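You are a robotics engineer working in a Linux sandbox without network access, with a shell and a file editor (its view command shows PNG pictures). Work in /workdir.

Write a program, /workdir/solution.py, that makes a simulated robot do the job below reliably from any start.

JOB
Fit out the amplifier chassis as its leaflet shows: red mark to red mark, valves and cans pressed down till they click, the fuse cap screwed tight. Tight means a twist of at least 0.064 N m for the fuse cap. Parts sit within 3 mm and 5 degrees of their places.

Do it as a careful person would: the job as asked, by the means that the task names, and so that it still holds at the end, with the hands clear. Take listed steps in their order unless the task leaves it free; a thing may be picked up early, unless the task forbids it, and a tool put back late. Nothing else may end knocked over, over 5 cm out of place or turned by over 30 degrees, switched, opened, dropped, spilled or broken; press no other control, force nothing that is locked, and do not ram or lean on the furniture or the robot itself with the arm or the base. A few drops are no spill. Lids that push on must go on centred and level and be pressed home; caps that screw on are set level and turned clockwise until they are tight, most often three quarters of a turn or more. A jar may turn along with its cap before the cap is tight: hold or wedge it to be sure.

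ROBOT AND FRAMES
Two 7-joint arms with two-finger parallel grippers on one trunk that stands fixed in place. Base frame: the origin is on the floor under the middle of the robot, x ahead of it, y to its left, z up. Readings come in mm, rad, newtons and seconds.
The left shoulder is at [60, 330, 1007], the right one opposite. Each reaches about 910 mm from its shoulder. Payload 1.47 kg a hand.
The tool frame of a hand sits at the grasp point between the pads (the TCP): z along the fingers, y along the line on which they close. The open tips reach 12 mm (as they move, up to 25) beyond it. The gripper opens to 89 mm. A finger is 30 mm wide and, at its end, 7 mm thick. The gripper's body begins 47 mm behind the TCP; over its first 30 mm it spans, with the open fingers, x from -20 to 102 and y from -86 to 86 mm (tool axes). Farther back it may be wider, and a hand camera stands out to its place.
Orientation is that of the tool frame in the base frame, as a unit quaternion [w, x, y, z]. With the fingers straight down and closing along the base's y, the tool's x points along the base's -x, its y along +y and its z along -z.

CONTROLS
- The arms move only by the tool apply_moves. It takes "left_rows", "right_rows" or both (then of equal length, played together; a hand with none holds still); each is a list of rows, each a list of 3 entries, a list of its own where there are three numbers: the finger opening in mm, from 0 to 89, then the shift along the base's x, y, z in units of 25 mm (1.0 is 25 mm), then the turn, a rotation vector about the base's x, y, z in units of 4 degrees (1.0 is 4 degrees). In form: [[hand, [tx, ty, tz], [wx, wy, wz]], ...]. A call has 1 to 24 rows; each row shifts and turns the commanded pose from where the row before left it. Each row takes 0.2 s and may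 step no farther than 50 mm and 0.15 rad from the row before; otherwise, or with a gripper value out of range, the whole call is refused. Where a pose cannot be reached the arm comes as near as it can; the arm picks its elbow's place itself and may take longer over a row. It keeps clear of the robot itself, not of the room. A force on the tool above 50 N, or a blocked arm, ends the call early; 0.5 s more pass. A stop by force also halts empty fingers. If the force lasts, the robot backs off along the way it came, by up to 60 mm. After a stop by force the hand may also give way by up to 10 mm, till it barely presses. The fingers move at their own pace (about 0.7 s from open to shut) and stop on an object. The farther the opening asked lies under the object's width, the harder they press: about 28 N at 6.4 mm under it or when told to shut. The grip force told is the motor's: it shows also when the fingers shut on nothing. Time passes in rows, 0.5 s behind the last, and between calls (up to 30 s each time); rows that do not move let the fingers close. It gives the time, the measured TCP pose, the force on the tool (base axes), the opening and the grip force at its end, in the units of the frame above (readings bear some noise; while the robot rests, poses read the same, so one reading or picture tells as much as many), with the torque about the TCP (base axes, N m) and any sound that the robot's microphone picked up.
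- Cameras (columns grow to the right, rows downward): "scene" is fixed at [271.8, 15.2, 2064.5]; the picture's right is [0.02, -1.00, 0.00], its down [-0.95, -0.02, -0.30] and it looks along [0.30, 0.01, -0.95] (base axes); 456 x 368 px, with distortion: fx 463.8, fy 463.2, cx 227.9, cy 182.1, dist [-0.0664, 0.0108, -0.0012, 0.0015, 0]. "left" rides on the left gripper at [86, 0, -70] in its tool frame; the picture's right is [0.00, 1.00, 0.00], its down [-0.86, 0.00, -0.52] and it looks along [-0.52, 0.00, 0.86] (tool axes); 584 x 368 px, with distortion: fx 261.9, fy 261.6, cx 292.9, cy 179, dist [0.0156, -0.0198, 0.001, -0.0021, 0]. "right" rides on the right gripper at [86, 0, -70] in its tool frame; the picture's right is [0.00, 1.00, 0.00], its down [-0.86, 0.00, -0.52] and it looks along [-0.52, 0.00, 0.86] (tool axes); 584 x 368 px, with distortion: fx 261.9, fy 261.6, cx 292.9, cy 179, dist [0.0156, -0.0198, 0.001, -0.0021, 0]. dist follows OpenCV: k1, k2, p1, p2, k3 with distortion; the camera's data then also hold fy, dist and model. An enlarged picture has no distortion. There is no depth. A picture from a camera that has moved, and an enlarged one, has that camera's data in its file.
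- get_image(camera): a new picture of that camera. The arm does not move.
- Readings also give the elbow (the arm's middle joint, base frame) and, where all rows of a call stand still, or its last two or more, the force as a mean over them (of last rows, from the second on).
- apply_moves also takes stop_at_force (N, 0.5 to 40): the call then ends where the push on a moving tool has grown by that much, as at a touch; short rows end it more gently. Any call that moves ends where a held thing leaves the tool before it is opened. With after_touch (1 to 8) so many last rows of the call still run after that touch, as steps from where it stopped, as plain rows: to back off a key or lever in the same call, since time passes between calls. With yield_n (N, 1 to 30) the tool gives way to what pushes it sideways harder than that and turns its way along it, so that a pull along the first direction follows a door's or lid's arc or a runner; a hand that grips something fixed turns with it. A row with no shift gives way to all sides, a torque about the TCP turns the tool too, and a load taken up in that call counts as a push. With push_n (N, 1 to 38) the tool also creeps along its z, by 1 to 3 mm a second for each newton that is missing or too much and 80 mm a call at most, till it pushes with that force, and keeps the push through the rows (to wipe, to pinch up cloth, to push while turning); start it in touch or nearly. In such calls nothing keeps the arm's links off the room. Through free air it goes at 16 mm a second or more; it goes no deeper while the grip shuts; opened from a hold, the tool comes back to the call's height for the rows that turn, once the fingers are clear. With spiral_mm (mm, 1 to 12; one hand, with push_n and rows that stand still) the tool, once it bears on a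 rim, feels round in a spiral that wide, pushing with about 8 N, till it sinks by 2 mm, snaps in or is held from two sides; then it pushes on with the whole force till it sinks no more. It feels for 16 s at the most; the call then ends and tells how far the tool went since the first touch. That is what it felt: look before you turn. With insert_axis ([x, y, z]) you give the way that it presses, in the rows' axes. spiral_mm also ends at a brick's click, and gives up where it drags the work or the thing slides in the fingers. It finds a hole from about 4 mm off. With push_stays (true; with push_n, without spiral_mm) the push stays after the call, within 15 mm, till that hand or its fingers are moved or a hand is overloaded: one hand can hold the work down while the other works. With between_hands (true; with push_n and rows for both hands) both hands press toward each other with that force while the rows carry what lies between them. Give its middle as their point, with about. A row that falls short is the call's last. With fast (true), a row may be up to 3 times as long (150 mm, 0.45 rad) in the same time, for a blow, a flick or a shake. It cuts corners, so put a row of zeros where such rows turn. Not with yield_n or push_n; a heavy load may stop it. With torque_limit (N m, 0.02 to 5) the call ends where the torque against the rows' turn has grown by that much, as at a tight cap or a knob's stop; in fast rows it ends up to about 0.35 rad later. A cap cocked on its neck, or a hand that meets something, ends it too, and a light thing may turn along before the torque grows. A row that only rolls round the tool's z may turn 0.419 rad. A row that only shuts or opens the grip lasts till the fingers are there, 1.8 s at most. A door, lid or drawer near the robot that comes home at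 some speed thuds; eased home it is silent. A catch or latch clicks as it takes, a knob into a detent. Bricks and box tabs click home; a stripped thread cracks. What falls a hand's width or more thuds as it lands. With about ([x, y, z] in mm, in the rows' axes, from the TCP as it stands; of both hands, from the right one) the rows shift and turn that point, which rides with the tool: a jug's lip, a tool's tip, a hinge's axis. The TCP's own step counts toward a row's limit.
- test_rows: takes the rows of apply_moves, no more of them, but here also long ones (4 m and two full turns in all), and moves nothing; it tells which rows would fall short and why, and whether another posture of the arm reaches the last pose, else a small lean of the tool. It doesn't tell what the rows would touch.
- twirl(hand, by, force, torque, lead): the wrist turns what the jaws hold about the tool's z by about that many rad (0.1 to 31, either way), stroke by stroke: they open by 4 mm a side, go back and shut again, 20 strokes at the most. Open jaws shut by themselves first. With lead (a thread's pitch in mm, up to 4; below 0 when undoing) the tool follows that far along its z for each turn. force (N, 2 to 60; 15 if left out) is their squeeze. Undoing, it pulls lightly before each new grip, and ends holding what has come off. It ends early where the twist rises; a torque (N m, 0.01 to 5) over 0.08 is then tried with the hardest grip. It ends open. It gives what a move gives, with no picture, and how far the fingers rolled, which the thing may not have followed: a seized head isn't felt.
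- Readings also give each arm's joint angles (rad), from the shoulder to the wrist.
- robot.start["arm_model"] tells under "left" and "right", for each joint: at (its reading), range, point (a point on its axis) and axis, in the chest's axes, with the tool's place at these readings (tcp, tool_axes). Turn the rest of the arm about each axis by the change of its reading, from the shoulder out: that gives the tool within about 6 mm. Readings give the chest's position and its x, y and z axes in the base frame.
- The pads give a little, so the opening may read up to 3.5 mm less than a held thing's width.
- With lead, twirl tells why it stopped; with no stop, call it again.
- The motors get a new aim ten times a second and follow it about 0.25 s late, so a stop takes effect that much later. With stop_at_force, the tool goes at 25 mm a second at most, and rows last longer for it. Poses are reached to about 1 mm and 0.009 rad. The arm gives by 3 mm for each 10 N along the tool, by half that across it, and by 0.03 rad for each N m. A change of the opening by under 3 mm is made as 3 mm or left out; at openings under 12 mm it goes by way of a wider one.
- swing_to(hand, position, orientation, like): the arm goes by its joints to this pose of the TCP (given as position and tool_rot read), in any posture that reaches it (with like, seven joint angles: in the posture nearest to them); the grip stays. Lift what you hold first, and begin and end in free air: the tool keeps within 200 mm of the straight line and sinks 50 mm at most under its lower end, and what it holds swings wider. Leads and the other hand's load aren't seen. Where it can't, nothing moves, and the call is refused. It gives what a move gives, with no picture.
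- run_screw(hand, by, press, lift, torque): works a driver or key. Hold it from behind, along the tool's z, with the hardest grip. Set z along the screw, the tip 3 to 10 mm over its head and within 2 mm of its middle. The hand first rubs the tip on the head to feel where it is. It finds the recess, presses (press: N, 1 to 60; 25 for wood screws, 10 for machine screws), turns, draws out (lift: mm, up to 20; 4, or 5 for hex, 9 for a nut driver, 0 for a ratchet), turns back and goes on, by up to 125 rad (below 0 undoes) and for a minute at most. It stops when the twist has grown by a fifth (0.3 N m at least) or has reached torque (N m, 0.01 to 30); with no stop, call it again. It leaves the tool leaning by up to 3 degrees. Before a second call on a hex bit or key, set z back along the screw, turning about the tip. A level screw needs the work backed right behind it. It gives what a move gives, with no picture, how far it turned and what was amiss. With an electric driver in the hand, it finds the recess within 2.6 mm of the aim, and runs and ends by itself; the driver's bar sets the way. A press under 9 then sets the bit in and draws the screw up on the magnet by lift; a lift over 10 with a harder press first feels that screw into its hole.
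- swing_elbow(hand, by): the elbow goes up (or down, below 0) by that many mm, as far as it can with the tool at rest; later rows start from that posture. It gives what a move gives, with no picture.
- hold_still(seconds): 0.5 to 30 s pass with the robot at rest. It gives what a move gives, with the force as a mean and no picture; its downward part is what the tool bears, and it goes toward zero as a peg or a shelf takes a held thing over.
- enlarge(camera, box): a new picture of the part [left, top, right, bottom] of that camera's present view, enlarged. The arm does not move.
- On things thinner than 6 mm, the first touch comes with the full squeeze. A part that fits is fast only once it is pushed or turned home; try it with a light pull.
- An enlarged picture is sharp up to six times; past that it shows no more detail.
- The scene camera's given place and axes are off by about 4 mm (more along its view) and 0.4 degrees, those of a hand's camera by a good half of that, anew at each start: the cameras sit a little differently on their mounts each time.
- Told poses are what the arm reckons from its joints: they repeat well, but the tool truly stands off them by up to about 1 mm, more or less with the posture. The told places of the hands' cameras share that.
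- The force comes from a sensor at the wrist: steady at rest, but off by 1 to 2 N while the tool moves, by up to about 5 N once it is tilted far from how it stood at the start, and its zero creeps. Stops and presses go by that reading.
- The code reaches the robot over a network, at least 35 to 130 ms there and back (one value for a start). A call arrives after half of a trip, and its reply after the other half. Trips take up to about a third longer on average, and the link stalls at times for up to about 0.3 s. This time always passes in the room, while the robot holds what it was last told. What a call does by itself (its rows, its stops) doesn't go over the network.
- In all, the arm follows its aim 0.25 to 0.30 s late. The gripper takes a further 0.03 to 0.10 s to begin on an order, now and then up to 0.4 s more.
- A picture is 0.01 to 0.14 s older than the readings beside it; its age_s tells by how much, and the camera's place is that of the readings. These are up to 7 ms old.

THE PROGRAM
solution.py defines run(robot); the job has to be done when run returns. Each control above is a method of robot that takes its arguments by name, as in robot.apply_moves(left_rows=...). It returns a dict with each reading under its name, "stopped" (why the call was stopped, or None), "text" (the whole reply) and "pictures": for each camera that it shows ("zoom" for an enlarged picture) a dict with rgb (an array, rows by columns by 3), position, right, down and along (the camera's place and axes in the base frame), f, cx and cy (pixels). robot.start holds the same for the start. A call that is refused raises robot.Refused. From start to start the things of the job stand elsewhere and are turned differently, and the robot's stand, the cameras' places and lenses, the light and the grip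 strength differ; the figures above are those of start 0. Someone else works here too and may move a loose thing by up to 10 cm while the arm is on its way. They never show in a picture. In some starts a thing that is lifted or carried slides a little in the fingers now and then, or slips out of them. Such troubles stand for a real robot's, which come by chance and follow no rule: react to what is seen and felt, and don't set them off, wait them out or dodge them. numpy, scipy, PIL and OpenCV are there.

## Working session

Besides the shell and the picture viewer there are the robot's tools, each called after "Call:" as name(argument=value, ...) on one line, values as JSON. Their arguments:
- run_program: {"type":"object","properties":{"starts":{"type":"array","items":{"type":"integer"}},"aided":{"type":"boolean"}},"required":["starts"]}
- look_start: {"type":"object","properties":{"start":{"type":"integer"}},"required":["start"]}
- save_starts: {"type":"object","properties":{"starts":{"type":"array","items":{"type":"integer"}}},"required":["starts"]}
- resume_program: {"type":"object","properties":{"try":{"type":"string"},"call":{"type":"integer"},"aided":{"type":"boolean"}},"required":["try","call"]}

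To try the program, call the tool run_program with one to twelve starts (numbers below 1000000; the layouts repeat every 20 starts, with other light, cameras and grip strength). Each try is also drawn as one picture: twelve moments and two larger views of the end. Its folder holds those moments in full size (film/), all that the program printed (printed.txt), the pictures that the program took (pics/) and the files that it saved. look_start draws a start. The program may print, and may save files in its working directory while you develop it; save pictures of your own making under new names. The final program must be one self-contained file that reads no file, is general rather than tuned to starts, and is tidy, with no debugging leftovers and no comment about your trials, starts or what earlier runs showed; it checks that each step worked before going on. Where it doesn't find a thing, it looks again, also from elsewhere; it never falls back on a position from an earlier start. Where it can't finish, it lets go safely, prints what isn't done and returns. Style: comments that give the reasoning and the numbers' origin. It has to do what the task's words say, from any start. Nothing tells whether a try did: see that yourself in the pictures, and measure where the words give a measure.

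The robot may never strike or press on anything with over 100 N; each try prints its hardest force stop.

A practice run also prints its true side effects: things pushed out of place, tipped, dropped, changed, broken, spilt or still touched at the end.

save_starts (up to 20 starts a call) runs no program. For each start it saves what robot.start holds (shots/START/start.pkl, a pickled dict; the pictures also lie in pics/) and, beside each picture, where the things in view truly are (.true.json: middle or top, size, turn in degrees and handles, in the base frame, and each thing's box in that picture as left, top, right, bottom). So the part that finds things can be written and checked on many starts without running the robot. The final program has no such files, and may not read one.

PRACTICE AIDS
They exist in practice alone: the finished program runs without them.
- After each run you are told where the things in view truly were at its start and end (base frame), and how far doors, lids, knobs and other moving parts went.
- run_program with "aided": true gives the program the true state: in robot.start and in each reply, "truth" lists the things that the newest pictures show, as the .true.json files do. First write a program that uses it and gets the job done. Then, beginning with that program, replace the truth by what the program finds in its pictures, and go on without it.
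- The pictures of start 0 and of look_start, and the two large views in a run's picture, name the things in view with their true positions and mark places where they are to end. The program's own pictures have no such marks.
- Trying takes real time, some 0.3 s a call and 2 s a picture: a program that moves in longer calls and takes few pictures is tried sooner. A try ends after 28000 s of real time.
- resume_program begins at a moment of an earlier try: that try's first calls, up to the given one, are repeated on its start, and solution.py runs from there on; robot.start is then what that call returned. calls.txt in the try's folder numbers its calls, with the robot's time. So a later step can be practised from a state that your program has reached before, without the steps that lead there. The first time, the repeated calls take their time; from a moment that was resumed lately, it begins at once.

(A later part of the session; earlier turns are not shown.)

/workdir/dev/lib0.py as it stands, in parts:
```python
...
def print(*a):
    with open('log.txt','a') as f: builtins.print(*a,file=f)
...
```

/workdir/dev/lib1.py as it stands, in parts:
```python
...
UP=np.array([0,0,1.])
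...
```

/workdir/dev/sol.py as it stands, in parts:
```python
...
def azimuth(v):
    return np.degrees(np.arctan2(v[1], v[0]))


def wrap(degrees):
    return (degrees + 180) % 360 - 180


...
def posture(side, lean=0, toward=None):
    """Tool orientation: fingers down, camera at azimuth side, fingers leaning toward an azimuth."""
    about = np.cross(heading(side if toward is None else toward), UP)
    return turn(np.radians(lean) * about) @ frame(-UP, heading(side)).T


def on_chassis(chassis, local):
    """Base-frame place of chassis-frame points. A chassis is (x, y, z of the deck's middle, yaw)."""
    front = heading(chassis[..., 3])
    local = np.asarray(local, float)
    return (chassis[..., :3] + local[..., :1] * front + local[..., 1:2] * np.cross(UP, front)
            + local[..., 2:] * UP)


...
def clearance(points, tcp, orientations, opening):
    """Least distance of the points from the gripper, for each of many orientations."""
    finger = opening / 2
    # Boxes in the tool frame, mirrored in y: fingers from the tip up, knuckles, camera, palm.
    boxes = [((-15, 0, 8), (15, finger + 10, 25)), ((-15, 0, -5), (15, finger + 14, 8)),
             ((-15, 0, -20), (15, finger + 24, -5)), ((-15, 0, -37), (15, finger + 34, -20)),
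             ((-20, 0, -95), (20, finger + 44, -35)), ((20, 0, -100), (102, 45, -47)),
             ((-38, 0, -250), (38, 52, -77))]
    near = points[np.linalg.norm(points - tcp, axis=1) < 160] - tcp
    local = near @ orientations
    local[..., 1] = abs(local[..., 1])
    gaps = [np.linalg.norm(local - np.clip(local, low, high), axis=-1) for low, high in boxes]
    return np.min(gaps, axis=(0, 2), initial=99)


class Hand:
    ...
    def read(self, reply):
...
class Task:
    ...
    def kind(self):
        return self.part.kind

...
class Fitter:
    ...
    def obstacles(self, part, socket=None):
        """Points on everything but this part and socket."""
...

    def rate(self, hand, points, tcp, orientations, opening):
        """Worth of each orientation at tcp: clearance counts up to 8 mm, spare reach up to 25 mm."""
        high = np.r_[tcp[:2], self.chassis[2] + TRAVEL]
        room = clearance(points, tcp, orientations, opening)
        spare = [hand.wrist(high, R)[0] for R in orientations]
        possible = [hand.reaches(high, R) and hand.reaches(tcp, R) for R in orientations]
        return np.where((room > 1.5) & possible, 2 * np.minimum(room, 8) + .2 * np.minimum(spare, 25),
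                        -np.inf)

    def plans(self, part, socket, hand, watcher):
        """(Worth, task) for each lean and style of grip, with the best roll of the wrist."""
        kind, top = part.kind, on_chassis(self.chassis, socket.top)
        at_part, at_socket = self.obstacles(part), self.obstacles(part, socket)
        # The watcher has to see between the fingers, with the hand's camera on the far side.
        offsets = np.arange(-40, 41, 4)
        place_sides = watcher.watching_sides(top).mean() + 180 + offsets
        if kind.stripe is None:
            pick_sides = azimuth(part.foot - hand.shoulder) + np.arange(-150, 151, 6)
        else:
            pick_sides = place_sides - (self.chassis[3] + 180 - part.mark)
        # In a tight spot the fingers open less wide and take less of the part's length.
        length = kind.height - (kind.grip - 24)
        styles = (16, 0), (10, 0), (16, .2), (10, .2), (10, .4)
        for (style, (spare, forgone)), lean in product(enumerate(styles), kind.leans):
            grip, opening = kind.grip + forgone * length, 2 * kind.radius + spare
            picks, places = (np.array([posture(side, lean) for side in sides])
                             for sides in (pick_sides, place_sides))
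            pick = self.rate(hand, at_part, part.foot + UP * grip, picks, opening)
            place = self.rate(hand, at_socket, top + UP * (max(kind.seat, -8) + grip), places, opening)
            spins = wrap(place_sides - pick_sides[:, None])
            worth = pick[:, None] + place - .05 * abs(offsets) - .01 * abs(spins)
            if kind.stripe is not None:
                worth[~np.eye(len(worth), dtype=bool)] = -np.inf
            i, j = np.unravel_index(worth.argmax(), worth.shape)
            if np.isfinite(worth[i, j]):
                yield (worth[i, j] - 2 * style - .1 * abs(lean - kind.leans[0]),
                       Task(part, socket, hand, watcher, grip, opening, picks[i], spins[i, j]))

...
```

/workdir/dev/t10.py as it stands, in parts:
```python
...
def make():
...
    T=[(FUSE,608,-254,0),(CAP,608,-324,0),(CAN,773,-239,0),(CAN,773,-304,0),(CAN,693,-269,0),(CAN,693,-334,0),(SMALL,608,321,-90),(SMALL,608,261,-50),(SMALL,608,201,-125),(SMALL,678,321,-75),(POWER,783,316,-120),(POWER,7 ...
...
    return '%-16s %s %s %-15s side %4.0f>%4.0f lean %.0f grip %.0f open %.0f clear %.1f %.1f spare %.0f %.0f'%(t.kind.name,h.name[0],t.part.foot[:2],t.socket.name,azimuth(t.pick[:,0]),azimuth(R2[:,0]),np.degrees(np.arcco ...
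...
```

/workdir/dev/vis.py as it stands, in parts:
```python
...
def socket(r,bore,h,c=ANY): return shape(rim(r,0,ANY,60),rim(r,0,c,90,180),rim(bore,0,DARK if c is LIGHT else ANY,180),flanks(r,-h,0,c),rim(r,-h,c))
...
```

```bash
        bottom = max(points[below, 2].max(initial=0) + 15, self.chassis[2] + 87)
        height = bottom + task.kind.pins + task.grip
        hand.move(hand.p + 20 * UP, step=8)  # gently out of the ring or socket
        hand.move_to_height(max(height, hand.p[2]))
        hand.move(np.r_[p[:2], hand.p[2]], R)
        hand.move(p + 8 * UP, R, step=25)
        if hand.lower(p[2], force=4):
            hand.move(hand.p + HOVER * UP)

    def watching_poses(self, task):
        """The watcher's two poses at the socket, the nearer first."""
        watcher = task.watcher
        top = on_chassis(watcher.chassis, task.socket.top)
        poses = [watcher.viewpoint(top, back) for back in watcher.watching_sides(top)]
        return sorted(poses, key=lambda pose: np.linalg.norm(pose[0] - watcher.p))

    def socket_view(self, task, hand):
        """A picture of the socket and what is just above it."""
        tall = task.kind.covers / 2
        return hand.zoom(on_chassis(hand.chassis, task.socket.top) + UP * (20 + tall), 85 + 1.2 * tall)

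    def anchored_view(self, task, hand):
        """Such a picture, its eye moved so that the socket appears at task.top, and that move."""
        view = self.socket_view(task, hand)
        move = task.top - on_chassis(hand.chassis, task.socket.top)
        shift, quality = line_up(view, [(task.socket.outline, task.top - move)], 4)
        if quality < .22:
            raise ChassisLost(f'the {task.socket.name} is no longer where it was')
        view.eye = view.eye + move - shift
        return view, move - shift

    def measure(self, task):
        """Bring the held part's pose in the tool frame up to date; tells whether it was seen."""
        hand, kind = task.hand, task.kind
        views = []
        for pose in self.watching_poses(task):
            task.watcher.swing(*pose)
            view, task.sight = self.anchored_view(task, task.watcher)
            views.append(view)
        if kind in (FUSE, CAP):
            # The fingers hide most of these from the side, but not from the hand's own camera.
            views.append(self.anchored_view(task, hand)[0])
        # Between flat pads a part can slide, spin and rock about the closing line, but hardly else.
        spread = deviations(frame(UP, hand.R[:, 1]), shifts=(1.2, 2.5, 3),
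                            turns=(2.3, .5, 0 if kind.stripe is None else 6))
        foot, axes, quality = fit_pose(views, kind, hand.p + hand.R @ task.foot,
                                       task.axes @ hand.R.T, spread, pivot=task.grip - 10)
        if quality > .3:
            task.foot, task.axes = (foot - hand.p) @ hand.R, axes @ hand.R
        return quality > .3

    def align(self, task):
        """Hold the part upright over the socket, mark to mark; a large correction is measured anew."""
        hand = task.hand
        for _ in range(4):
            if self.measure(task):
                p, R = task.pose(task.hover, task.part.mark + task.spin)
                foot_error = np.linalg.norm((hand.p + hand.R @ task.foot - task.hover)[:2])
                settled = foot_error < 2 and angle_between(hand.R, R) < 3
                hand.move(p, R, step=10, within=.5)
                if settled:
                    return
        raise Trouble(f'the {task.kind.name} cannot be lined up with the {task.socket.name}')

    def insert(self, task):
        """Bring the aligned part home; tells whether it felt and sounded so."""
        hand, kind = task.hand, task.kind
        home = task.tcp_height(kind.seat)
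        if kind is FUSE:
            # The fingertips, 24.5 mm past the TCP, stay over the holder; the fuse slides on alone.
            hand.lower(max(home + 2, task.top[2] + 27), force=7, step=2)
            return hand.p[2] < task.tcp_height(-7)
        if kind is CAP:
            hand.lower(home, force=6, step=2)
            return hand.p[2] < task.tcp_height(-3) and self.screw(task)
        hand.clicked = False
        hand.lower(home - 2, force=4, step=4)
        hand.press(home)
        return hand.clicked

    def screw(self, task):
        """Screw the cap down; tells whether the twist rose to what was asked."""
        hand = task.hand
        hand.holding = None
        for _ in range(2):
            # 0.064 N m is tight; the rest covers what the wrist feels of side forces and friction.
            if 'rose to the torque' in hand.twirl(by=25, torque=.1, lead=1.25):
                return True
        return False

    def release(self, task):
        hand = task.hand
        hand.holding = None
        hand.grip(task.opening)
        hand.move_to_height(self.chassis[2] + TRAVEL)

    def is_home(self, task):
        """Whether the released part stands within the job's 3 mm and 5 degrees, with a margin."""
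        kind = task.kind
        view = self.socket_view(task, task.watcher)
        view.eye = view.eye + task.sight
        home, upright = task.top + UP * kind.seat, frame(UP, heading(task.part.mark + task.spin))
        if kind is FUSE:
            kind = replace(kind, body=kind.body[kind.body[:, 2] > -kind.seat])
        spread = deviations(frame(UP, view.eye - home), shifts=(0, .4, 2.5),
                            turns=(1.5, 0, 0 if kind.stripe is None else 4))
        foot, axes, quality = fit_pose([view], kind, home, upright, spread)
        return quality > .25 and np.linalg.norm(foot - home) < 2.2 and angle_between(axes, upright) < 4.2

    # ---- ending

    def park(self):
        for hand in self.hands:
            hand.park()

    def clear_hands(self):
        """Set a held part back where it came from, and take both hands off the work."""
        task, self.task = self.task, None
        if task:
            hand = task.hand
            if hand.holding:
                try:
                    self.carry(task, task.part.foot + UP * (task.kind.pins + 15), task.part.mark)
                except Trouble as trouble:
                    print(f'Setting the {task.kind.name} down where it is: {trouble}.')
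                hand.holding = None
                hand.lower(task.part.foot[2] + task.grip - 3, force=4)
                hand.grip(task.opening)
            hand.move_to_height(max(hand.p[2], self.chassis[2] + TRAVEL))
        self.park()


def run(robot):
    fitter = Fitter(robot)
    for stage in fitter.work, fitter.clear_hands:
        try:
            stage()
        except (Trouble, robot.Refused) as trouble:
            print(f'Stopped: {trouble}.')
    for kind, socket in fitter.steps:
        print(f'Not done: the {kind.name} for the {socket.name}.')
    if not fitter.steps:
        print('All parts are fitted.')
E
cat > dev/t10.py <<'E'
# offline: planner on the known layout
import pickle,time,sys;from sol import *
np.set_printoptions(precision=1,suppress=True,linewidth=190)
class Rb: start=pickle.load(open('../shots/0/start.pkl','rb'))
def make():
    F=Fitter(Rb);F.chassis=np.array([678,-14.4,798,0])
    for h in F.hands:h.chassis=F.chassis
    T=[(FUSE,608,-254,0),(CAP,608,-324,0),(CAN,773,-239,0),(CAN,773,-304,0),(CAN,693,-269,0),(CAN,693,-334,0),(SMALL,608,321,-90),(SMALL,608,261,-50),(SMALL,608,201,-125),(SMALL,678,321,-75),(POWER,783,316,-120),(POWER,763,241,-65),(RECTIFIER,683,206,-45)]
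    F.loose=[Part(k,np.array([x,y,748.+k.rest]),yaw-90 if k.stripe is not None else 0) for k,x,y,yaw in T];return F
def show(F,t):
    h=t.hand;p=t.part.foot+UP*t.grip;R2=turn(UP*np.radians(t.spin))@t.pick;q=t.top+UP*(t.kind.seat+t.grip)
    return '%-16s %s %s %-15s side %4.0f>%4.0f lean %.0f grip %.0f open %.0f clear %.1f %.1f spare %.0f %.0f'%(t.kind.name,h.name[0],t.part.foot[:2],t.socket.name,azimuth(t.pick[:,0]),azimuth(R2[:,0]),np.degrees(np.arccos(-t.pick[2,2])),t.grip,t.opening,clearance(F.obstacles(t.part),p,t.pick[None],t.opening)[0],clearance(F.obstacles(t.part,t.socket),q,R2[None],t.opening)[0],h.wrist(np.r_[p[:2],960],t.pick)[0],h.wrist(np.r_[q[:2],960],R2)[0])
if __name__=='__main__':
    F=make();print(F.hands[0].eye,F.hands[0].shoulder)
    c=F.loose[2];print([clearance(F.obstacles(c),c.foot+46*UP,posture(s,20)[None],g) for s,g in((10,47),(-20,43))])
    for k,s in STEPS:
        t0=time.time();t=F.choose(k,s);print(show(F,t),'%.1fs'%(time.time()-t0));F.loose.remove(t.part);F.taken.append(t.part)
    for h in F.hands:
        print(h.wrist(h.shoulder+[290,70*h.sign,0],posture(0,10)),[np.array(h.wrist(*h.viewpoint(np.array([x,y*h.sign,773.]),azimuth(h.shoulder-[x,y*h.sign,0])+o,185,230))) for x,y in((608,201),(608,321),(783,316)) for o in(0,45,-45)])
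E
cd dev; python3 t10.py
```

```text
[ 86.3   0.3 -71. ] [  60.1  330.2 1006.9]
[array([0.]), array([0.])]
fuse             r [ 608. -254.] fuse holder     side  -28> -26 lean 0 grip 43 open 22 clear 30.5 15.8 spare 132 79 0.2s
fuse cap         r [ 608. -324.] fuse holder     side  -23> -26 lean 0 grip 33 open 38 clear 18.5 13.0 spare 136 79 0.2s
power valve      l [763. 241.] black socket 2  side   33>   8 lean 26 grip 67 open 48 clear 20.7 9.9 spare 71 25 0.7s
power valve      l [783. 316.] black socket 1  side  -53> -23 lean 26 grip 67 open 42 clear 53.0 8.2 spare 40 80 0.3s
rectifier valve  l [683. 206.] brown socket    side   11> -34 lean 20 grip 69 open 40 clear 3.3 10.5 spare 137 32 0.4s
small valve      l [678. 321.] cream socket 4  side   43>  28 lean 20 grip 42 open 37 clear 21.3 8.0 spare 135 54 1.8s
small valve      l [608. 321.] cream socket 3  side   44>  44 lean 20 grip 42 open 37 clear 12.2 8.9 spare 199 64 1.3s
small valve      l [608. 261.] cream socket 2  side   84>  44 lean 20 grip 42 open 37 clear 26.5 8.8 spare 129 94 0.8s
small valve      l [608. 201.] cream socket 1  side    8>  43 lean 14 grip 42 open 37 clear 8.1 10.1 spare 181 110 0.4s
screening can    r [ 693. -269.] cream socket 1  side  -19> -21 lean 26 grip 46 open 37 clear 9.2 8.2 spare 158 26 2.1s
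screening can    r [ 773. -304.] cream socket 2  side  -46> -46 lean 20 grip 46 open 43 clear 14.3 7.6 spare 40 14 1.6s
screening can    r [ 693. -334.] cream socket 3  side  -48> -50 lean 20 grip 46 open 43 clear 49.3 9.6 spare 116 42 1.2s
screening can    r [ 773. -239.] cream socket 4  side   37> -58 lean 20 grip 46 open 43 clear 8.4 8.7 spare 52 61 0.6s
(np.float64(355.3796579762244), np.float64(-13.771866505761373)) [array([ 296.8, -143.2]), array([281.8, -82.9]), array([183.9, 164.8]), array([ 309.8, -143.5]), array([294.6, -82.7]), array([196.9, 164.4]), array([ 150. , -141.1]), array([136.8, -84.4]), array([ 39.3, 167.9])]
(np.float64(355.3796579762244), np.float64(13.771866505761373)) [array([297.6, 143. ]), array([ 185.7, -164.8]), array([280.8,  82.7]), array([310.6, 143.3]), array([ 198.6, -164.4]), array([293.6,  82.5]), array([150.7, 140.9]), array([  41., -168.]), array([135.9,  84.3])]
```

```bash
cd /workdir/dev; cat > t11.py <<'E'
from t10 import *
def detail(points,tcp,R,opening):
    f=opening/2
    boxes = [((-15, 0, 8), (15, f + 10, 25)), ((-15, 0, -5), (15, f + 14, 8)),((-15, 0, -20), (15, f + 24, -5)), ((-15, 0, -37), (15, f + 34, -20)),((-20, 0, -95), (20, f + 44, -35)), ((20, 0, -100), (102, 45, -47)),((-38, 0, -250), (38, 52, -77))]
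    L=(points-tcp)@R;L[:,1]=abs(L[:,1]);G=np.array([np.linalg.norm(L-np.clip(L,a,b),axis=1) for a,b in boxes]);i=G.min(0).argmin()
    return G.min(1),L[i],points[i]
F=make();c=F.loose[2]
for s,g in((10,47),(-20,43)):print('can pick',s,*detail(F.obstacles(c),c.foot+46*UP,posture(s,20),g))
idx=[0,1,11,10,12,8,7,6,9,2,3,4,5];P=[F.loose[i] for i in idx]
for (k,s),p,a,b in zip(STEPS,P,[0,0,-5,-30,5,-30,45,5,25,-20,5,5,5],[0,0,-30,0,-40,5,5,5,10,20,15,10,5]):
    l=0 if k in(FUSE,CAP) else 21
    print(k.name[:6],'pick',detail(F.obstacles(p),p.foot+k.grip*UP,posture(a,l),2*k.radius+16)[0].min().round(1),'place',*detail(F.obstacles(p,s),on_chassis(F.chassis,s.top)+UP*(k.grip+max(k.seat,-8)),posture(b,l),2*k.radius+14));F.loose.remove(p);F.taken.append(p)
E
python3 t11.py; cd ..; ls runs/017_start9/film | head -20
```

```text
can pick 10 [17.3 13.3  3.3  6.7  0.  20.6 17.6] [ -6.5  67.  -39.1] [ 742.2 -176.4  828.5]
can pick -20 [16.5 13.   6.7 13.1  0.  35.4  0. ] [-35.6  44.2 -82.1] [ 730.3 -176.4  859. ]
fuse pick 32.3 place [26.  39.1 45.1 48.5 51.9 45.  78.2] [15.  36.6 45. ] [ 638. -133.  812.]
fuse c pick 21.2 place [13.  27.3 40.  45.7 46.1 35.  68.6] [15.  36.6 35. ] [ 638. -133.  812.]
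power  pick 4.0 place [ 6.  17.  22.9 35.9 50.9 71.3 86.5] [14.2 38.7 26.9] [718.5 -93.4 859. ]
power  pick 48.7 place [12.  10.7  5.   0.   6.  27.  49.3] [  9.   52.  -23.3] [718.  -32.4 904. ]
rectif pick 0.0 place [ 7.4 10.5 16.6 27.7 39.4 57.9 72.2] [21.  36.3 24.3] [ 683.  -140.8  848.8]
small  pick 4.7 place [12.7  8.7  8.4 22.3 30.4 21.9 60.2] [-16.5  41.2   3.3] [617.4 -86.7 840. ]
small  pick 14.4 place [16.8 12.8  2.8  8.3 23.  22.4 65. ] [-1.1 44.3 -7.9] [628.  -33.9 856. ]
small  pick 15.8 place [16.8 12.8  2.8  8.3 23.  21.6 65. ] [-1.1 44.3 -7.9] [628.   21.1 856. ]
small  pick 40.8 place [16.3 12.3  2.3  6.5 21.3 44.3 63.3] [-4.7 43.8 -9.3] [628.   76.1 856. ]
screen pick 0.0 place [12.6  7.6  0.  10.8 23.1 49.9 64.2] [-13.3  41.8  -7.8] [628.   76.1 856. ]
screen pick 37.0 place [ 9.8  5.8  0.  10.8 24.  25.4 63.5] [-9.9 43.  -6.5] [628.   21.1 856. ]
screen pick 6.0 place [10.6  6.6  0.  10.9 25.5 26.5 67.5] [-6.3 43.8 -5.1] [628.  -33.9 856. ]
screen pick 64.2 place [ 9.8  6.   0.  10.5 25.4 26.1 63.3] [-0.2 43.8 -7.6] [621.3  -1.  860.5]
00_0s.png
01_24s.png
02_46s.png
03_67s.png
04_92s.png
05_168s.png
06_213s.png
07_253s.png
08_315s.png
09_390s.png
10_456s.png
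11_543s.png
```

```bash
cd /workdir/dev; python3 - <<'E'
s=open('sol.py').read()
a=s.index("    finger = opening / 2\n");b=s.index("    near = points[np.linalg.norm(points - tcp")
s=s[:a]+'''    # Boxes (x, y, z) to (x, y, z) in the tool frame, mirrored in y. A finger thickens from 8 mm at
    # its tip to 44 mm at the knuckle; behind the fingers come the camera and the round palm.
    fingers = (25, 8), (15, 10), (5, 13), (-5, 17), (-12, 22), (-19, 27), (-26, 33), (-35, 44)
    boxes = [((-15, 0, -95), (15, opening / 2 + thickness, z)) for z, thickness in fingers]
    boxes += [((20, 0, -100), (102, 45, -47)), ((-20, 0, -95), (20, opening / 2 + 20, -35)),
              ((-38, 0, -250), (38, 32, -77)), ((-28, 0, -250), (28, 52, -77))]
'''+s[b:]
s=s.replace("clearance counts up to 8 mm, spare reach up to 25 mm","clearance counts up to 7 mm, spare reach up to 25 mm").replace("np.minimum(room, 8)","np.minimum(room, 7)").replace("np.arange(-40, 41, 4)","np.arange(-52, 53, 4)")
open('sol.py','w').write(s)
E
python3 t10.py | head -15
```

```text
[ 86.3   0.3 -71. ] [  60.1  330.2 1006.9]
[array([0.]), array([0.])]
fuse             r [ 608. -254.] fuse holder     side  -28> -26 lean 0 grip 43 open 22 clear 32.8 17.3 spare 132 79 0.3s
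fuse cap         r [ 608. -324.] fuse holder     side  -23> -26 lean 0 grip 33 open 38 clear 19.6 13.6 spare 136 79 0.2s
power valve      l [763. 241.] black socket 2  side   33>   8 lean 26 grip 67 open 48 clear 23.2 10.6 spare 71 25 1.3s
power valve      l [783. 316.] black socket 1  side  -53> -23 lean 20 grip 67 open 48 clear 52.7 6.8 spare 26 56 0.6s
rectifier valve  l [683. 206.] brown socket    side   -1> -46 lean 26 grip 52 open 40 clear 5.0 9.0 spare 167 56 0.8s
small valve      l [678. 321.] cream socket 4  side   31>  16 lean 20 grip 42 open 37 clear 26.9 7.0 spare 147 70 3.6s
small valve      l [608. 321.] cream socket 3  side   -4>  -4 lean 20 grip 42 open 37 clear 11.1 7.4 spare 226 120 2.5s
small valve      l [608. 201.] cream socket 2  side    9>  44 lean 20 grip 42 open 37 clear 11.6 8.9 spare 205 94 1.6s
small valve      l [608. 261.] cream socket 1  side   83>  43 lean 20 grip 42 open 37 clear 26.7 8.7 spare 130 121 0.5s
screening can    r [ 773. -304.] cream socket 1  side  -10>  -9 lean 20 grip 46 open 43 clear 7.6 7.5 spare 67 29 3.3s
screening can    r [ 693. -334.] cream socket 2  side  -48> -46 lean 20 grip 46 open 43 clear 15.9 7.6 spare 116 14 3.4s
screening can    r [ 693. -269.] cream socket 3  side  -49> -46 lean 20 grip 46 open 43 clear 17.5 7.8 spare 106 48 3.1s
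screening can    r [ 773. -239.] cream socket 4  side   37> -54 lean 20 grip 46 open 43 clear 11.0 7.7 spare 52 67 1.3s
```

```bash
cd /workdir/dev; python3 - <<'E'
s=open('sol.py').read()
s=s.replace('''    def rate(self, hand, points, tcp, orientations, opening):
        """Worth of each orientation at tcp: clearance counts up to 7 mm, spare reach up to 25 mm."""''','''    def rate(self, hand, points, tcp, orientations, opening, enough):
        """Worth of each orientation at tcp, from its clearance (up to enough) and its spare reach."""''')
s=s.replace('''        return np.where((room > 1.5) & possible, 2 * np.minimum(room, 7) + .2 * np.minimum(spare, 25),
                        -np.inf)''','''        worth = 2 * np.minimum(room, enough) + .2 * np.minimum(spare, 25)
        return np.where((room > 1.5) & possible, worth, -np.inf)''')
s=s.replace('''            pick = self.rate(hand, at_part, part.foot + UP * grip, picks, opening)
            place = self.rate(hand, at_socket, top + UP * (max(kind.seat, -8) + grip), places, opening)
''','''            # Loose parts are known to about 2 mm, the sockets to well under 1 mm.
            pick = self.rate(hand, at_part, part.foot + UP * grip, picks, opening, enough=7)
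            place = self.rate(hand, at_socket, top + UP * (kind.seat + grip), places, opening, enough=4.5)
''').replace("- .05 * abs(offsets)","- .08 * abs(offsets)").replace("- .1 * abs(lean - kind.leans[0])","- .3 * abs(lean - kind.leans[0])")
open('sol.py','w').write(s)
E
python3 t10.py | sed -n 3,15p
cat > shim.py <<'E'


# ---- practice shim
import builtins,time,traceback
np.set_printoptions(precision=2,suppress=True,linewidth=200)
_S=dict(clock=0,calls=0,truth=None,reply={})
def log(*a):
    with open('log.txt','a') as f: builtins.print('%4d %5.0f'%(_S['calls'],_S['clock']),*a,file=f)
def print(*a): builtins.print(*a);log('PRINT',*a)
class _Robot:
    def __init__(s,r): s.r=r;s.start=r.start;s.Refused=r.Refused
    def __getattr__(s,n):
        def f(**k):
            try: r=getattr(s.r,n)(**k)
            except s.r.Refused as e: log('REFUSED',n,e);raise
            _S['calls']+=1;_S['clock']=r.get('clock',_S['clock'])
            if n=='enlarge':_S['truth']=r.get('truth')
            else:
                _S['reply']=r
                if r.get('heard') or r['stopped']:log('   ev',n,r.get('heard'),str(r['stopped'])[:70],r.get('fingers rolled',''))
            return r
        return f
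def _after(owner,name,show):
    g=globals();old=getattr(owner,name) if owner else g[name]
    def new(*a,**k):
        r=old(*a,**k)
        try: show(r,*a,**k)
        except Exception: log(traceback.format_exc())
        return r
    setattr(owner,name,new) if owner else g.__setitem__(name,new)
def _true(kind,near):
    t=[t for t in _S['truth'] or [] if t['name']==kind.name]
    if not t:return ''
    t=min(t,key=lambda t:np.linalg.norm(np.array(t['centre'])-near));return 'TRUE %s yaw %s tilt %s'%(t['centre'],t['yaw'],t['tilt'])
def _force(h): r=_S['reply'];return np.array(r.get(h.name+'_mean force',r[h.name+'_wrist_force']))
_after(None,'refine_chassis',lambda r,*a:log('chassis',*r))
_after(None,'calibrate',lambda r,*a:log('cal',r[0][:3],np.degrees(r[0][3:]),r[1]))
_after(None,'locate',lambda r,v,s,f,reach:reach>2 and log('  locate',r[0],'d',(r[0]-f)[:2],'q %.2f'%r[1]))
_after(None,'line_up',lambda r,v,t,reach,plane=None:reach==4 and log('  socket',r[0],'q %.2f'%r[1]))
_after(None,'fit_pose',lambda r,v,k,f,ax,*a,**kw:log('  FIT',len(v),k.name,r[0],'d',r[0]-f,'rot',np.degrees(Rotation.from_matrix(r[1].T@ax).as_rotvec()),'q %.2f'%r[2],_true(k,f)))
_after(Fitter,'survey',lambda r,*a:log('survey',*['%s %s %.2f;'%(p.kind.name[:6],p.foot[:2].round(),q) for q,p in sorted(r,key=lambda x:-x[0])]))
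_after(Fitter,'take_stock',lambda r,F:log('stock',*['%s %s %.0f;'%(p.kind.name[:6],p.foot[:2].round(1),wrap(p.mark+90)) for p in F.loose]))
_after(Fitter,'choose',lambda t,*a:log('TASK',t.kind.name,t.socket.name,t.hand.name,t.part.foot,'side %.0f spin %.0f lean %.0f grip %.0f open %.0f'%(azimuth(t.pick[:,0]),t.spin,np.degrees(np.arccos(-t.pick[2,2])),t.grip,t.opening)))
_after(Fitter,'close',lambda r,F,t:log('  closed',t.hand.p,t.hand.gap,_true(t.kind,t.hand.p)))
_after(Fitter,'carry',lambda r,F,t,*a:log('  carried',t.hand.p,t.hand.gap,np.array(t.hand.joints)))
_after(Fitter,'align',lambda r,F,t:log('  aligned off',t.hand.p+t.hand.R@t.foot-t.hover,'foot',t.foot))
_after(Hand,'lower',lambda r,h,z,*a,**k:log('  lower',r,h.p,'short %.1f'%(h.p[2]-z),_force(h)))
_after(Hand,'press',lambda r,h,z:log('  press',h.clicked,h.p,'over %.1f'%(h.p[2]-z),_force(h)))
_after(Hand,'twirl',lambda r,h,**k:log('  twirl',h.p,r))
_after(Fitter,'is_home',lambda r,F,t:log('HOME' if r else 'NOTHOME',t.kind.name))
_run=run
def run(robot):
    t=time.process_time()
    try:_run(_Robot(robot))
    except Exception: log(traceback.format_exc());raise
    log('END cpu %.0f'%(time.process_time()-t))
E
cat sol.py shim.py > ../solution.py
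```

```text
fuse             r [ 608. -254.] fuse holder     side  -28> -26 lean 0 grip 43 open 22 clear 32.8 17.3 spare 132 79 0.5s
fuse cap         r [ 608. -324.] fuse holder     side  -23> -26 lean 0 grip 33 open 38 clear 19.6 13.6 spare 136 79 0.3s
power valve      l [763. 241.] black socket 2  side   33>   8 lean 26 grip 67 open 48 clear 23.2 10.6 spare 71 25 1.9s
power valve      l [783. 316.] black socket 1  side  -53> -23 lean 20 grip 67 open 48 clear 52.7 6.8 spare 26 56 0.9s
rectifier valve  l [683. 206.] brown socket    side   -1> -46 lean 26 grip 52 open 40 clear 5.0 9.0 spare 167 56 1.1s
small valve      l [678. 321.] cream socket 4  side   31>  16 lean 20 grip 42 open 37 clear 26.9 7.0 spare 147 70 3.8s
small valve      l [608. 321.] cream socket 3  side    8>   8 lean 20 grip 42 open 37 clear 9.1 4.5 spare 225 110 3.3s
small valve      l [608. 201.] cream socket 2  side    5>  40 lean 20 grip 42 open 37 clear 11.2 6.5 spare 207 100 1.9s
small valve      l [608. 261.] cream socket 1  side   79>  39 lean 20 grip 42 open 37 clear 26.4 6.2 spare 136 127 0.8s
screening can    r [ 773. -304.] cream socket 1  side  -10>  -9 lean 20 grip 46 open 43 clear 7.6 7.5 spare 67 29 3.9s
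screening can    r [ 693. -334.] cream socket 2  side  -42> -42 lean 20 grip 46 open 43 clear 11.8 4.9 spare 123 20 4.3s
screening can    r [ 693. -269.] cream socket 3  side  -43> -42 lean 20 grip 46 open 43 clear 17.1 5.1 spare 113 54 3.2s
screening can    r [ 773. -239.] cream socket 4  side   37> -42 lean 20 grip 46 open 43 clear 11.0 4.9 spare 52 85 1.5s
```

Call:
run_program(starts=[9,16,18,2], aided=true)

```text
start 9: the program ran to its end; ended at 294 s after 232 calls; force stops 0; side effects: none; picture: runs/018_start9/film.png
truly, at the start (base frame, mm): fuse middle [608.0, -254.0, 764.0], turned -90.0 degrees; small valve middle [608.0, 321.0, 779.0], turned -90.0 degrees; small valve middle [608.0, 261.0, 779.0], turned -50.0 degrees; small valve middle [608.0, 201.0, 779.0], turned -125.0 degrees; small valve middle [678.0, 321.0, 779.0], turned -75.0 degrees; screening can middle [773.0, -239.0, 774.0], turned -90.0 degrees; screening can middle [773.0, -304.0, 774.0], turned -90.0 degrees; screening can middle [693.0, -269.0, 774.0], turned -90.0 degrees; screening can middle [693.0, -334.0, 774.0], turned -90.0 degrees; power valve middle [783.0, 316.0, 803.0], turned -120.0 degrees; power valve middle [763.0, 241.0, 803.0], turned -65.0 degrees; rectifier valve middle [683.0, 206.0, 792.0], turned -45.0 degrees; fuse cap middle [608.0, -324.0, 761.0], turned -90.0 degrees
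truly, at the end (base frame, mm): small valve middle [608.0, 321.0, 779.0], turned -90.0 degrees; small valve middle [608.0, 261.0, 779.0], turned -50.0 degrees; small valve middle [608.0, 201.0, 779.0], turned -125.0 degrees; small valve middle [678.0, 321.0, 779.0], turned -75.0 degrees; screening can middle [773.0, -239.0, 774.0], turned -90.0 degrees; screening can middle [773.0, -304.0, 774.0], turned -90.0 degrees; screening can middle [693.0, -269.0, 774.0], turned -90.0 degrees; screening can middle [693.0, -334.0, 774.0], turned -90.0 degrees; power valve middle [783.0, 316.0, 803.0], turned -120.0 degrees; power valve middle [763.0, 241.0, 803.0], turned -65.0 degrees; rectifier valve middle [683.0, 206.0, 792.0], turned -45.0 degrees; fuse cap middle [608.0, -324.0, 761.0], turned -90.0 degrees
Looking again: the fuse cap is no longer where it was.
Looking again: the fuse cap is no longer where it was.
Looking again: the fuse cap is no longer where it was.
Looking again: the fuse cap is no longer where it was.
Stopped: the fuse cap is no longer where it was.
Not done: the fuse cap for the fuse holder.
Not done: the power valve for the black socket 2.
Not done: the power valve for the black socket 1.
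Not done: the rectifier valve for the brown socket.
Not done: the small valve for the cream socket 4.
Not done: the small valve for the cream socket 3.
Not done: the small valve for the cream socket 2.
Not done: the small valve for the cream socket 1.
Not done: the screening can for the cream socket 1.
Not done: the screening can for the cream socket 2.
Not done: the screening can for the cream socket 3.
Not done: the screening can for the cream socket 4.

start 16: the program ran to its end; ended at 581 s after 367 calls; force stops 1, the hardest at 50 N; side effects: none; picture: runs/018_start16/film.png
truly, at the start (base frame, mm): fuse middle [608.0, -254.0, 764.0], turned -90.0 degrees; small valve middle [608.0, 321.0, 779.0], turned -90.0 degrees; small valve middle [608.0, 261.0, 779.0], turned -50.0 degrees; small valve middle [608.0, 201.0, 779.0], turned -125.0 degrees; small valve middle [678.0, 321.0, 779.0], turned -75.0 degrees; screening can middle [773.0, -239.0, 774.0], turned -90.0 degrees; screening can middle [773.0, -304.0, 774.0], turned -90.0 degrees; screening can middle [693.0, -269.0, 774.0], turned -90.0 degrees; screening can middle [693.0, -334.0, 774.0], turned -90.0 degrees; power valve middle [783.0, 316.0, 803.0], turned -120.0 degrees; power valve middle [763.0, 241.0, 803.0], turned -65.0 degrees; rectifier valve middle [683.0, 206.0, 792.0], turned -45.0 degrees; fuse cap middle [608.0, -324.0, 761.0], turned -90.0 degrees
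truly, at the end (base frame, mm): small valve middle [628.0, -44.0, 828.0], turned -90.0 degrees; small valve middle [628.0, 121.0, 829.0], turned -92.0 degrees; small valve middle [628.0, 66.0, 828.0], turned -91.0 degrees; small valve middle [628.0, 11.0, 828.0], turned -90.0 degrees; screening can middle [773.0, -239.0, 774.0], turned -90.0 degrees; screening can middle [770.0, -305.0, 774.0], turned -90.0 degrees; screening can middle [693.0, -269.0, 774.0], turned -90.0 degrees; screening can middle [693.0, -334.0, 774.0], turned -90.0 degrees; power valve middle [718.0, 20.0, 853.0], turned -91.0 degrees; power valve middle [718.0, -48.0, 853.0], turned -91.0 degrees; rectifier valve middle [638.0, -150.0, 841.0], turned -91.0 degrees; fuse cap middle [623.0, -96.0, 827.0], turned -92.0 degrees
The screening can is not home; taking it out again.
The screening can is not home; taking it out again.
The screening can is not home; taking it out again.
Stopped: the screening can does not go home in the cream socket 1.
Not done: the screening can for the cream socket 1.
Not done: the screening can for the cream socket 2.
Not done: the screening can for the cream socket 3.
Not done: the screening can for the cream socket 4.

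start 18: the program ran to its end; ended at 484 s after 329 calls; force stops 0; side effects: none; picture: runs/018_start18/film.png
truly, at the start (base frame, mm): fuse middle [608.0, -254.0, 764.0], turned -90.0 degrees; small valve middle [608.0, 321.0, 779.0], turned -90.0 degrees; small valve middle [608.0, 261.0, 779.0], turned -50.0 degrees; small valve middle [608.0, 201.0, 779.0], turned -125.0 degrees; small valve middle [678.0, 321.0, 779.0], turned -75.0 degrees; screening can middle [773.0, -239.0, 774.0], turned -90.0 degrees; screening can middle [773.0, -304.0, 774.0], turned -90.0 degrees; screening can middle [693.0, -269.0, 774.0], turned -90.0 degrees; screening can middle [693.0, -334.0, 774.0], turned -90.0 degrees; power valve middle [783.0, 316.0, 803.0], turned -120.0 degrees; power valve middle [763.0, 241.0, 803.0], turned -65.0 degrees; rectifier valve middle [683.0, 206.0, 792.0], turned -45.0 degrees; fuse cap middle [608.0, -324.0, 761.0], turned -90.0 degrees; amplifier chassis middle [678.0, -14.0, 803.0], turned -90.0 degrees
truly, at the end (base frame, mm): small valve middle [608.0, 321.0, 779.0], turned -90.0 degrees; small valve middle [608.0, 261.0, 779.0], turned -50.0 degrees; small valve middle [608.0, 201.0, 779.0], turned -125.0 degrees; small valve middle [678.0, 321.0, 779.0], turned -75.0 degrees; screening can middle [773.0, -239.0, 774.0], turned -90.0 degrees; screening can middle [773.0, -304.0, 774.0], turned -90.0 degrees; screening can middle [693.0, -269.0, 774.0], turned -90.0 degrees; screening can middle [693.0, -334.0, 774.0], turned -90.0 degrees; power valve middle [718.0, 20.0, 853.0], turned -90.0 degrees; power valve middle [719.0, -48.0, 853.0], turned -90.0 degrees; rectifier valve middle [683.0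, 206.0, 792.0], turned -45.0 degrees; fuse cap middle [623.0, -96.0, 827.0], turned -86.0 degrees
Looking again: the rectifier valve is no longer where it was.
Looking again: the rectifier valve is no longer where it was.
Looking again: the rectifier valve is no longer where it was.
Looking again: the rectifier valve is no longer where it was.
Stopped: the rectifier valve is no longer where it was.
Not done: the rectifier valve for the brown socket.
Not done: the small valve for the cream socket 4.
Not done: the small valve for the cream socket 3.
Not done: the small valve for the cream socket 2.
Not done: the small valve for the cream socket 1.
Not done: the screening can for the cream socket 1.
Not done: the screening can for the cream socket 2.
Not done: the screening can for the cream socket 3.
Not done: the screening can for the cream socket 4.

start 2: the program ran to its end; ended at 642 s after 418 calls; force stops 0; side effects: none; picture: runs/018_start2/film.png
truly, at the start (base frame, mm): fuse middle [608.0, -254.0, 764.0], turned -90.0 degrees; small valve middle [608.0, 321.0, 779.0], turned -90.0 degrees; small valve middle [608.0, 261.0, 779.0], turned -50.0 degrees; small valve middle [608.0, 201.0, 779.0], turned -125.0 degrees; small valve middle [678.0, 321.0, 779.0], turned -75.0 degrees; screening can middle [773.0, -239.0, 774.0], turned -90.0 degrees; screening can middle [773.0, -304.0, 774.0], turned -90.0 degrees; screening can middle [693.0, -269.0, 774.0], turned -90.0 degrees; screening can middle [693.0, -334.0, 774.0], turned -90.0 degrees; power valve middle [783.0, 316.0, 803.0], turned -120.0 degrees; power valve middle [763.0, 241.0, 803.0], turned -65.0 degrees; rectifier valve middle [683.0, 206.0, 792.0], turned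 -45.0 degrees; fuse cap middle [608.0, -324.0, 761.0], turned -90.0 degrees; amplifier chassis middle [678.0, -14.0, 803.0], turned -90.0 degrees
truly, at the end (base frame, mm): fuse middle [623.0, -96.0, 818.0], turned -89.0 degrees; small valve middle [628.0, 11.0, 828.0], turned -91.0 degrees; small valve middle [628.0, 121.0, 828.0], turned -90.0 degrees; small valve middle [628.0, 66.0, 828.0], turned -90.0 degrees; small valve middle [628.0, -44.0, 828.0], turned -91.0 degrees; screening can middle [773.0, -239.0, 774.0], turned -90.0 degrees; screening can middle [771.0, -306.0, 774.0], turned -89.0 degrees; screening can middle [693.0, -269.0, 774.0], turned -90.0 degrees; screening can middle [693.0, -334.0, 774.0], turned -90.0 degrees; power valve middle [718.0, 20.0, 853.0], turned -90.0 degrees; power valve middle [718.0, -48.0, 853.0], turned -90.0 degrees; rectifier valve middle [638.0, -150.0, 842.0], turned -91.0 degrees; fuse cap middle [623.0, -96.0, 827.0], turned -84.0 degrees
Looking again: the fuse cap is no longer where it was.
The screening can is not home; taking it out again.
The screening can is not home; taking it out again.
The screening can is not home; taking it out again.
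Stopped: the screening can does not go home in the cream socket 1.
Not done: the screening can for the cream socket 1.
Not done: the screening can for the cream socket 2.
Not done: the screening can for the cream socket 3.
Not done: the screening can for the cream socket 4.
```

```bash
cd /workdir; cut -c1-260 runs/018_start16/log.txt | grep -v "ev apply_moves None stopped in row . (.* hand): the force on the tool changed" | awk 'NR<=62' ; echo ...; grep -n -A60 "TASK screening" runs/018_start16/log.txt | cut -c1-200 | head -48
```

```text
   4     7 chassis [686.37 -20.35 790.64  -0.31] 0.7903051
  15    23 cal [2.01 0.32 1.36] [-0.27 -0.2  -0.07] [677.34 -15.55 797.42   0.04]
  26    44 cal [-0.57  1.36  0.56] [0.01 0.18 0.  ] [678.05 -12.54 796.18   0.14]
  36    44 survey power  [763. 240.] 2.30; power  [683. 206.] 2.25; small  [608. 260.] 1.94; small  [678. 320.] 1.85; screen [ 694. -335.] 1.83; screen [ 774. -239.] 1.83; screen [ 774. -305.] 1.81; screen [ 694. -269.] 1.81; small  [608. 320.] 1.80; small  [6
  38    62   locate [607.79 199.77 757.42] d [ 0.33 -0.52] q 0.43
  40    64   locate [683.38 204.3  762.42] d [ 0.29 -1.95] q 0.55
  42    65   locate [762.72 239.15 762.42] d [-0.24 -1.15] q 0.61
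  44    67   locate [608.44 259.26 757.42] d [ 0.55 -0.96] q 0.45
  46    69   locate [782.42 314.28 762.42] d [-0.25 -0.89] q 0.59
  48    71   locate [608.16 319.63 757.42] d [0.55 0.  ] q 0.42
  50    72   locate [678.24 319.53 757.42] d [-0.19 -0.31] q 0.46
  51    76 stock screen [ 693.6 -334.5] 90; fuse c [ 608.1 -324.4] 90; screen [ 774.  -304.5] 90; screen [ 693.5 -269.4] 90; fuse [ 608.7 -254.3] 90; screen [ 773.9 -239.1] 90; small  [607.8 199.8] -125; rectif [683.4 204.3] -49; power  [762.7 239.1] -66; smal
  51    76 TASK fuse fuse holder right [ 608.68 -254.25  746.8 ] side -28 spin 2 lean 0 grip 43 open 22
  55    83   locate [ 607.83 -252.69  746.18] d [-0.85  1.56] q 0.41
  57    88   lower False [ 607.  -252.2  788.4] short -0.8 [0.  0.  0.4]
  58    88   locate [ 607.48 -252.57  746.18] d [-0.35  0.12] q 0.34
  61    91   closed [ 606.9 -252.5  789.1] 6.0 TRUE [608.0, -254.0, 764.0] yaw -90.0 tilt 0
  66    97   lower False [622.3 -93.9 869.3] short -0.8 [ 0.4 -0.1  0.5]
  66    97   carried [622.3 -93.9 869.3] 6.0 [ 0.36  0.56  0.06  1.55 -0.05  1.03  0.88]
  67    97   socket [0.33 0.32 0.28] q 0.74
  69    99   socket [0.22 0.44 0.35] q 0.64
  70    99   socket [-0.57  0.31  0.38] q 0.65
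  70    99   FIT 3 fuse [623.86 -93.5  826.37] d [ 1.09  0.91 -0.01] rot [-0.92 -0.25  0.  ] q 0.53 TRUE [624.0, -95.0, 844.0] yaw -88.0 tilt 0
  71   101   aligned off [ 0.14 -0.13  0.29] foot [ 0.81 -1.3  42.94]
  72   104   lower False [622.1 -95.8 847.1] short -0.1 [0.1 0.2 0.4]
  75   106   FIT 1 fuse [623.26 -94.66 800.54] d [0.   0.01 0.36] rot [ 0.58 -0.13 -0.  ] q 0.68 TRUE [623.0, -96.0, 818.0] yaw -90.0 tilt 0
  75   106 HOME fuse
  75   106 TASK fuse cap fuse holder right [ 608.09 -324.42  746.8 ] side -23 spin -3 lean 0 grip 33 open 38
  78   111   locate [ 607.9  -322.19  746.18] d [-0.19  2.23] q 0.63
  80   115   lower False [ 608.2 -322.4  778.5] short -0.7 [ 0.1 -0.4  0.7]
  81   115   locate [ 607.63 -322.22  746.18] d [-0.27 -0.02] q 0.48
  84   118   closed [ 607.3 -321.7  778.9] 22.4 TRUE [608.0, -324.0, 761.0] yaw -90.0 tilt 0
  89   125   lower False [623.5 -94.7 860.2] short 0.3 [ 0.  -0.2  0.4]
  89   125   carried [623.5 -94.7 860.2] 22.4 [ 0.36  0.58  0.05  1.56 -0.04  1.01  0.88]
  90   125   socket [0.1  0.43 0.23] q 0.48
  92   127   socket [-0.13  0.21 -0.16] q 0.51
  93   127   socket [-0.47  0.    0.26] q 0.35
  93   127   FIT 3 fuse cap [625.1  -94.07 826.  ] d [ 1.3   0.91 -1.47] rot [-0.25 -1.17 -0.  ] q 0.59 TRUE [625.0, -96.0, 841.0] yaw -92.0 tilt 0
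  94   128   aligned off [ 0.38 -0.16  0.21] foot [ 1.05 -1.4  34.19]
  95   130   lower True [621.8 -95.4 850.9] short 4.5 [0.1 0.  0.8]
  96   187    ev twirl None the twist at the wrist rose to the torque asked for 12.287
  96   187   twirl [622.5 -95.6 847.1] the twist at the wrist rose to the torque asked for
  99   189   FIT 1 fuse cap [623.36 -94.55 812.84] d [0.11 0.13 0.66] rot [-0.11  0.09 -0.  ] q 0.61 TRUE [623.0, -96.0, 827.0] yaw -92.0 tilt 0
  99   189 HOME fuse cap
  99   189 TASK power valve black socket 2 left [762.72 239.15 762.42] side 32 spin -24 lean 26 grip 67 open 48
 105   205   locate [762.53 239.59 762.42] d [-0.19  0.45] q 0.37
 107   210   lower False [762.3 238.2 829.1] short -0.3 [-0.5 -0.5  0.1]
 108   210   locate [762.89 239.5  762.42] d [ 0.36 -0.09] q 0.38
 110   213   closed [763.1 239.8 829.9] 30.8 TRUE [763.0, 241.0, 803.0] yaw -65.0 tilt 0
 115   222   lower False [717.2 -49.4 897.4] short 0.5 [-0.3 -0.1 -0.9]
 115   222   carried [717.2 -49.4 897.4] 30.8 [ 0.74  0.89 -0.25  1.09 -0.14  0.85  0.82]
 116   222   socket [0.39 0.28 0.38] q 0.61
 118   224   socket [ 0.56 -0.07  0.52] q 0.63
 118   224   FIT 2 power valve [717.23 -49.68 830.14] d [ 0.57 -0.05  0.22] rot [0.44 0.23 1.69] q 0.69 TRUE [718.0, -49.0, 871.0] yaw -89.0 tilt 1
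 121   227   aligned off [-0.06  0.7  -0.57] foot [-29.43   0.13  60.48]
 122   229   lower True [717.4 -48.1 887.8] short 11.1 [-0.3 -0.2  0.4]
 125   234    ev apply_moves snap None 
 126   237   press True [717.  -48.3 878.5] over -0.2 [ 2.59 -1.79  0.29]
 129   239   FIT 1 power valve [717.37 -49.38 811.64] d [0.   0.14 0.22] rot [ 0.41 -0.01 -0.94] q 0.68 TRUE [718.0, -48.0, 853.0] yaw -91.0 tilt 0
 129   239 HOME power valve
 129   239 TASK power valve black socket 1 left [782.42 314.28 762.42] side -53 spin 30 lean 20 grip 67 open 48
 133   245   locate [782.32 313.92 762.42] d [-0.1  -0.37] q 0.42
...
171: 295   458 TASK screening can cream socket 1 right [ 773.99 -304.53  746.8 ] side -10 spin 1 lean 20 grip 46 open 43
172- 301   475   locate [ 773.11 -302.41  746.18] d [-0.88  2.12] q 0.86
173- 303   479   lower False [ 773.5 -302.2  792.5] short 0.3 [ 1.3 -0.4  0.7]
174- 304   479   locate [ 773.18 -302.46  746.18] d [ 0.06 -0.05] q 0.84
175- 305   480   closed [ 773.5 -302.2  792.7] 26.4 TRUE [773.0, -304.0, 774.0] yaw -90.0 tilt 0
176- 310   488   lower False [628.6 121.7 907. ] short -0.7 [ 1.1 -0.2  0.3]
177- 310   488   carried [628.6 121.7 907. ] 26.4 [ 0.8   0.82 -0.09  1.1  -0.24  1.02  1.01]
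178- 311   488   socket [0.35 0.46 0.43] q 0.53
179- 313   491   socket [0.48 0.26 0.55] q 0.53
180- 313   491   FIT 2 screening can [628.51 123.09 860.48] d [0.2  1.39 0.  ] rot [ 0.49  0.17 -0.  ] q 0.53 TRUE [629.0, 121.0, 889.0] yaw -89.0 tilt 0
181- 316   494   aligned off [ 0.26 -0.01  0.29] foot [-16.18  -1.4   43.61]
182- 317   498   lower False [628.1 121.5 851.8] short 1.6 [ 0.5 -1.2  3.1]
183- 321   504    ev apply_moves None stopped in row 3 (right hand): the force on the tool passed its limit  
184- 323   508   press False [630.7 123.4 869.1] over 16.9 [-2.85 -3.59 -1.57]
185- 323   508 PRINT The screening can is not home; taking it out again.
186- 326   511   socket [0.56 0.31 0.64] q 0.56
187- 328   514   socket [0.49 0.3  0.53] q 0.54
188- 328   514   FIT 2 screening can [630.44 124.9  862.45] d [-0.92  0.04  1.37] rot [-0.21  1.79  0.  ] q 0.52 TRUE [631.0, 123.0, 891.0] yaw -88.0 tilt 1
189- 332   516   socket [0.47 0.02 0.48] q 0.53
190- 334   519   socket [0.6  0.34 0.71] q 0.55
191- 334   519   FIT 2 screening can [628.1  122.2  861.48] d [ 0.56 -0.21  0.33] rot [ 0.18 -0.35 -0.  ] q 0.56 TRUE [627.0, 121.0, 890.0] yaw -89.0 tilt 2
192- 337   522   aligned off [-0.21  0.1  -0.  ] foot [-15.88  -1.18  41.92]
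193- 338   523    ev apply_moves None stopped in row 6 (right hand): the force on the tool changed by as muc 
194- 338   523   lower True [626.7 121.1 894.8] short 46.3 [1.5 0.  0.9]
195- 344   537   press False [626.6 120.3 841. ] over -9.5 [ 0.47 -0.92  3.31]
196- 344   537 PRINT The screening can is not home; taking it out again.
197- 346   540   socket [0.64 0.12 0.61] q 0.52
198- 348   542   socket [0.29 0.2  0.32] q 0.52
199- 348   542   FIT 2 screening can [626.91 122.19 868.8 ] d [0.2  0.02 9.03] rot [-0.21 -0.61  0.  ] q 0.45 TRUE [627.0, 121.0, 897.0] yaw -87.0 tilt 0
200- 349   544   aligned off [0.17 0.39 0.22] foot [-12.35  -1.13  33.61]
201- 350   548   lower False [627.3 121.7 841.2] short 1.7 [ 0.9 -0.9  2.1]
202- 356   558   press False [627.6 121.5 833.8] over -7.7 [ 1.14 -0.73  2.92]
203- 356   558 PRINT The screening can is not home; taking it out again.
204- 357   561 PRINT Stopped: the screening can does not go home in the cream socket 1.
205- 362   571   lower False [ 773.2 -305.1  796.7] short -0.3 [ 1.3 -0.4  0.2]
206- 362   571   carried [ 773.2 -305.1  796.7] 26.4 [ 0.14  0.81 -0.11  1.48 -0.02  0.49  0.27]
207- 363   572   lower False [ 773.2 -305.1  789.8] short 0.6 [ 1.  -0.7  0.2]
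208- 367   580 PRINT Not done: the screening can for the cream socket 1.
209- 367   580 PRINT Not done: the screening can for the cream socket 2.
210- 367   580 PRINT Not done: the screening can for the cream socket 3.
211- 367   580 PRINT Not done: the screening can for the cream socket 4.
212- 367   580 END cpu 47
```

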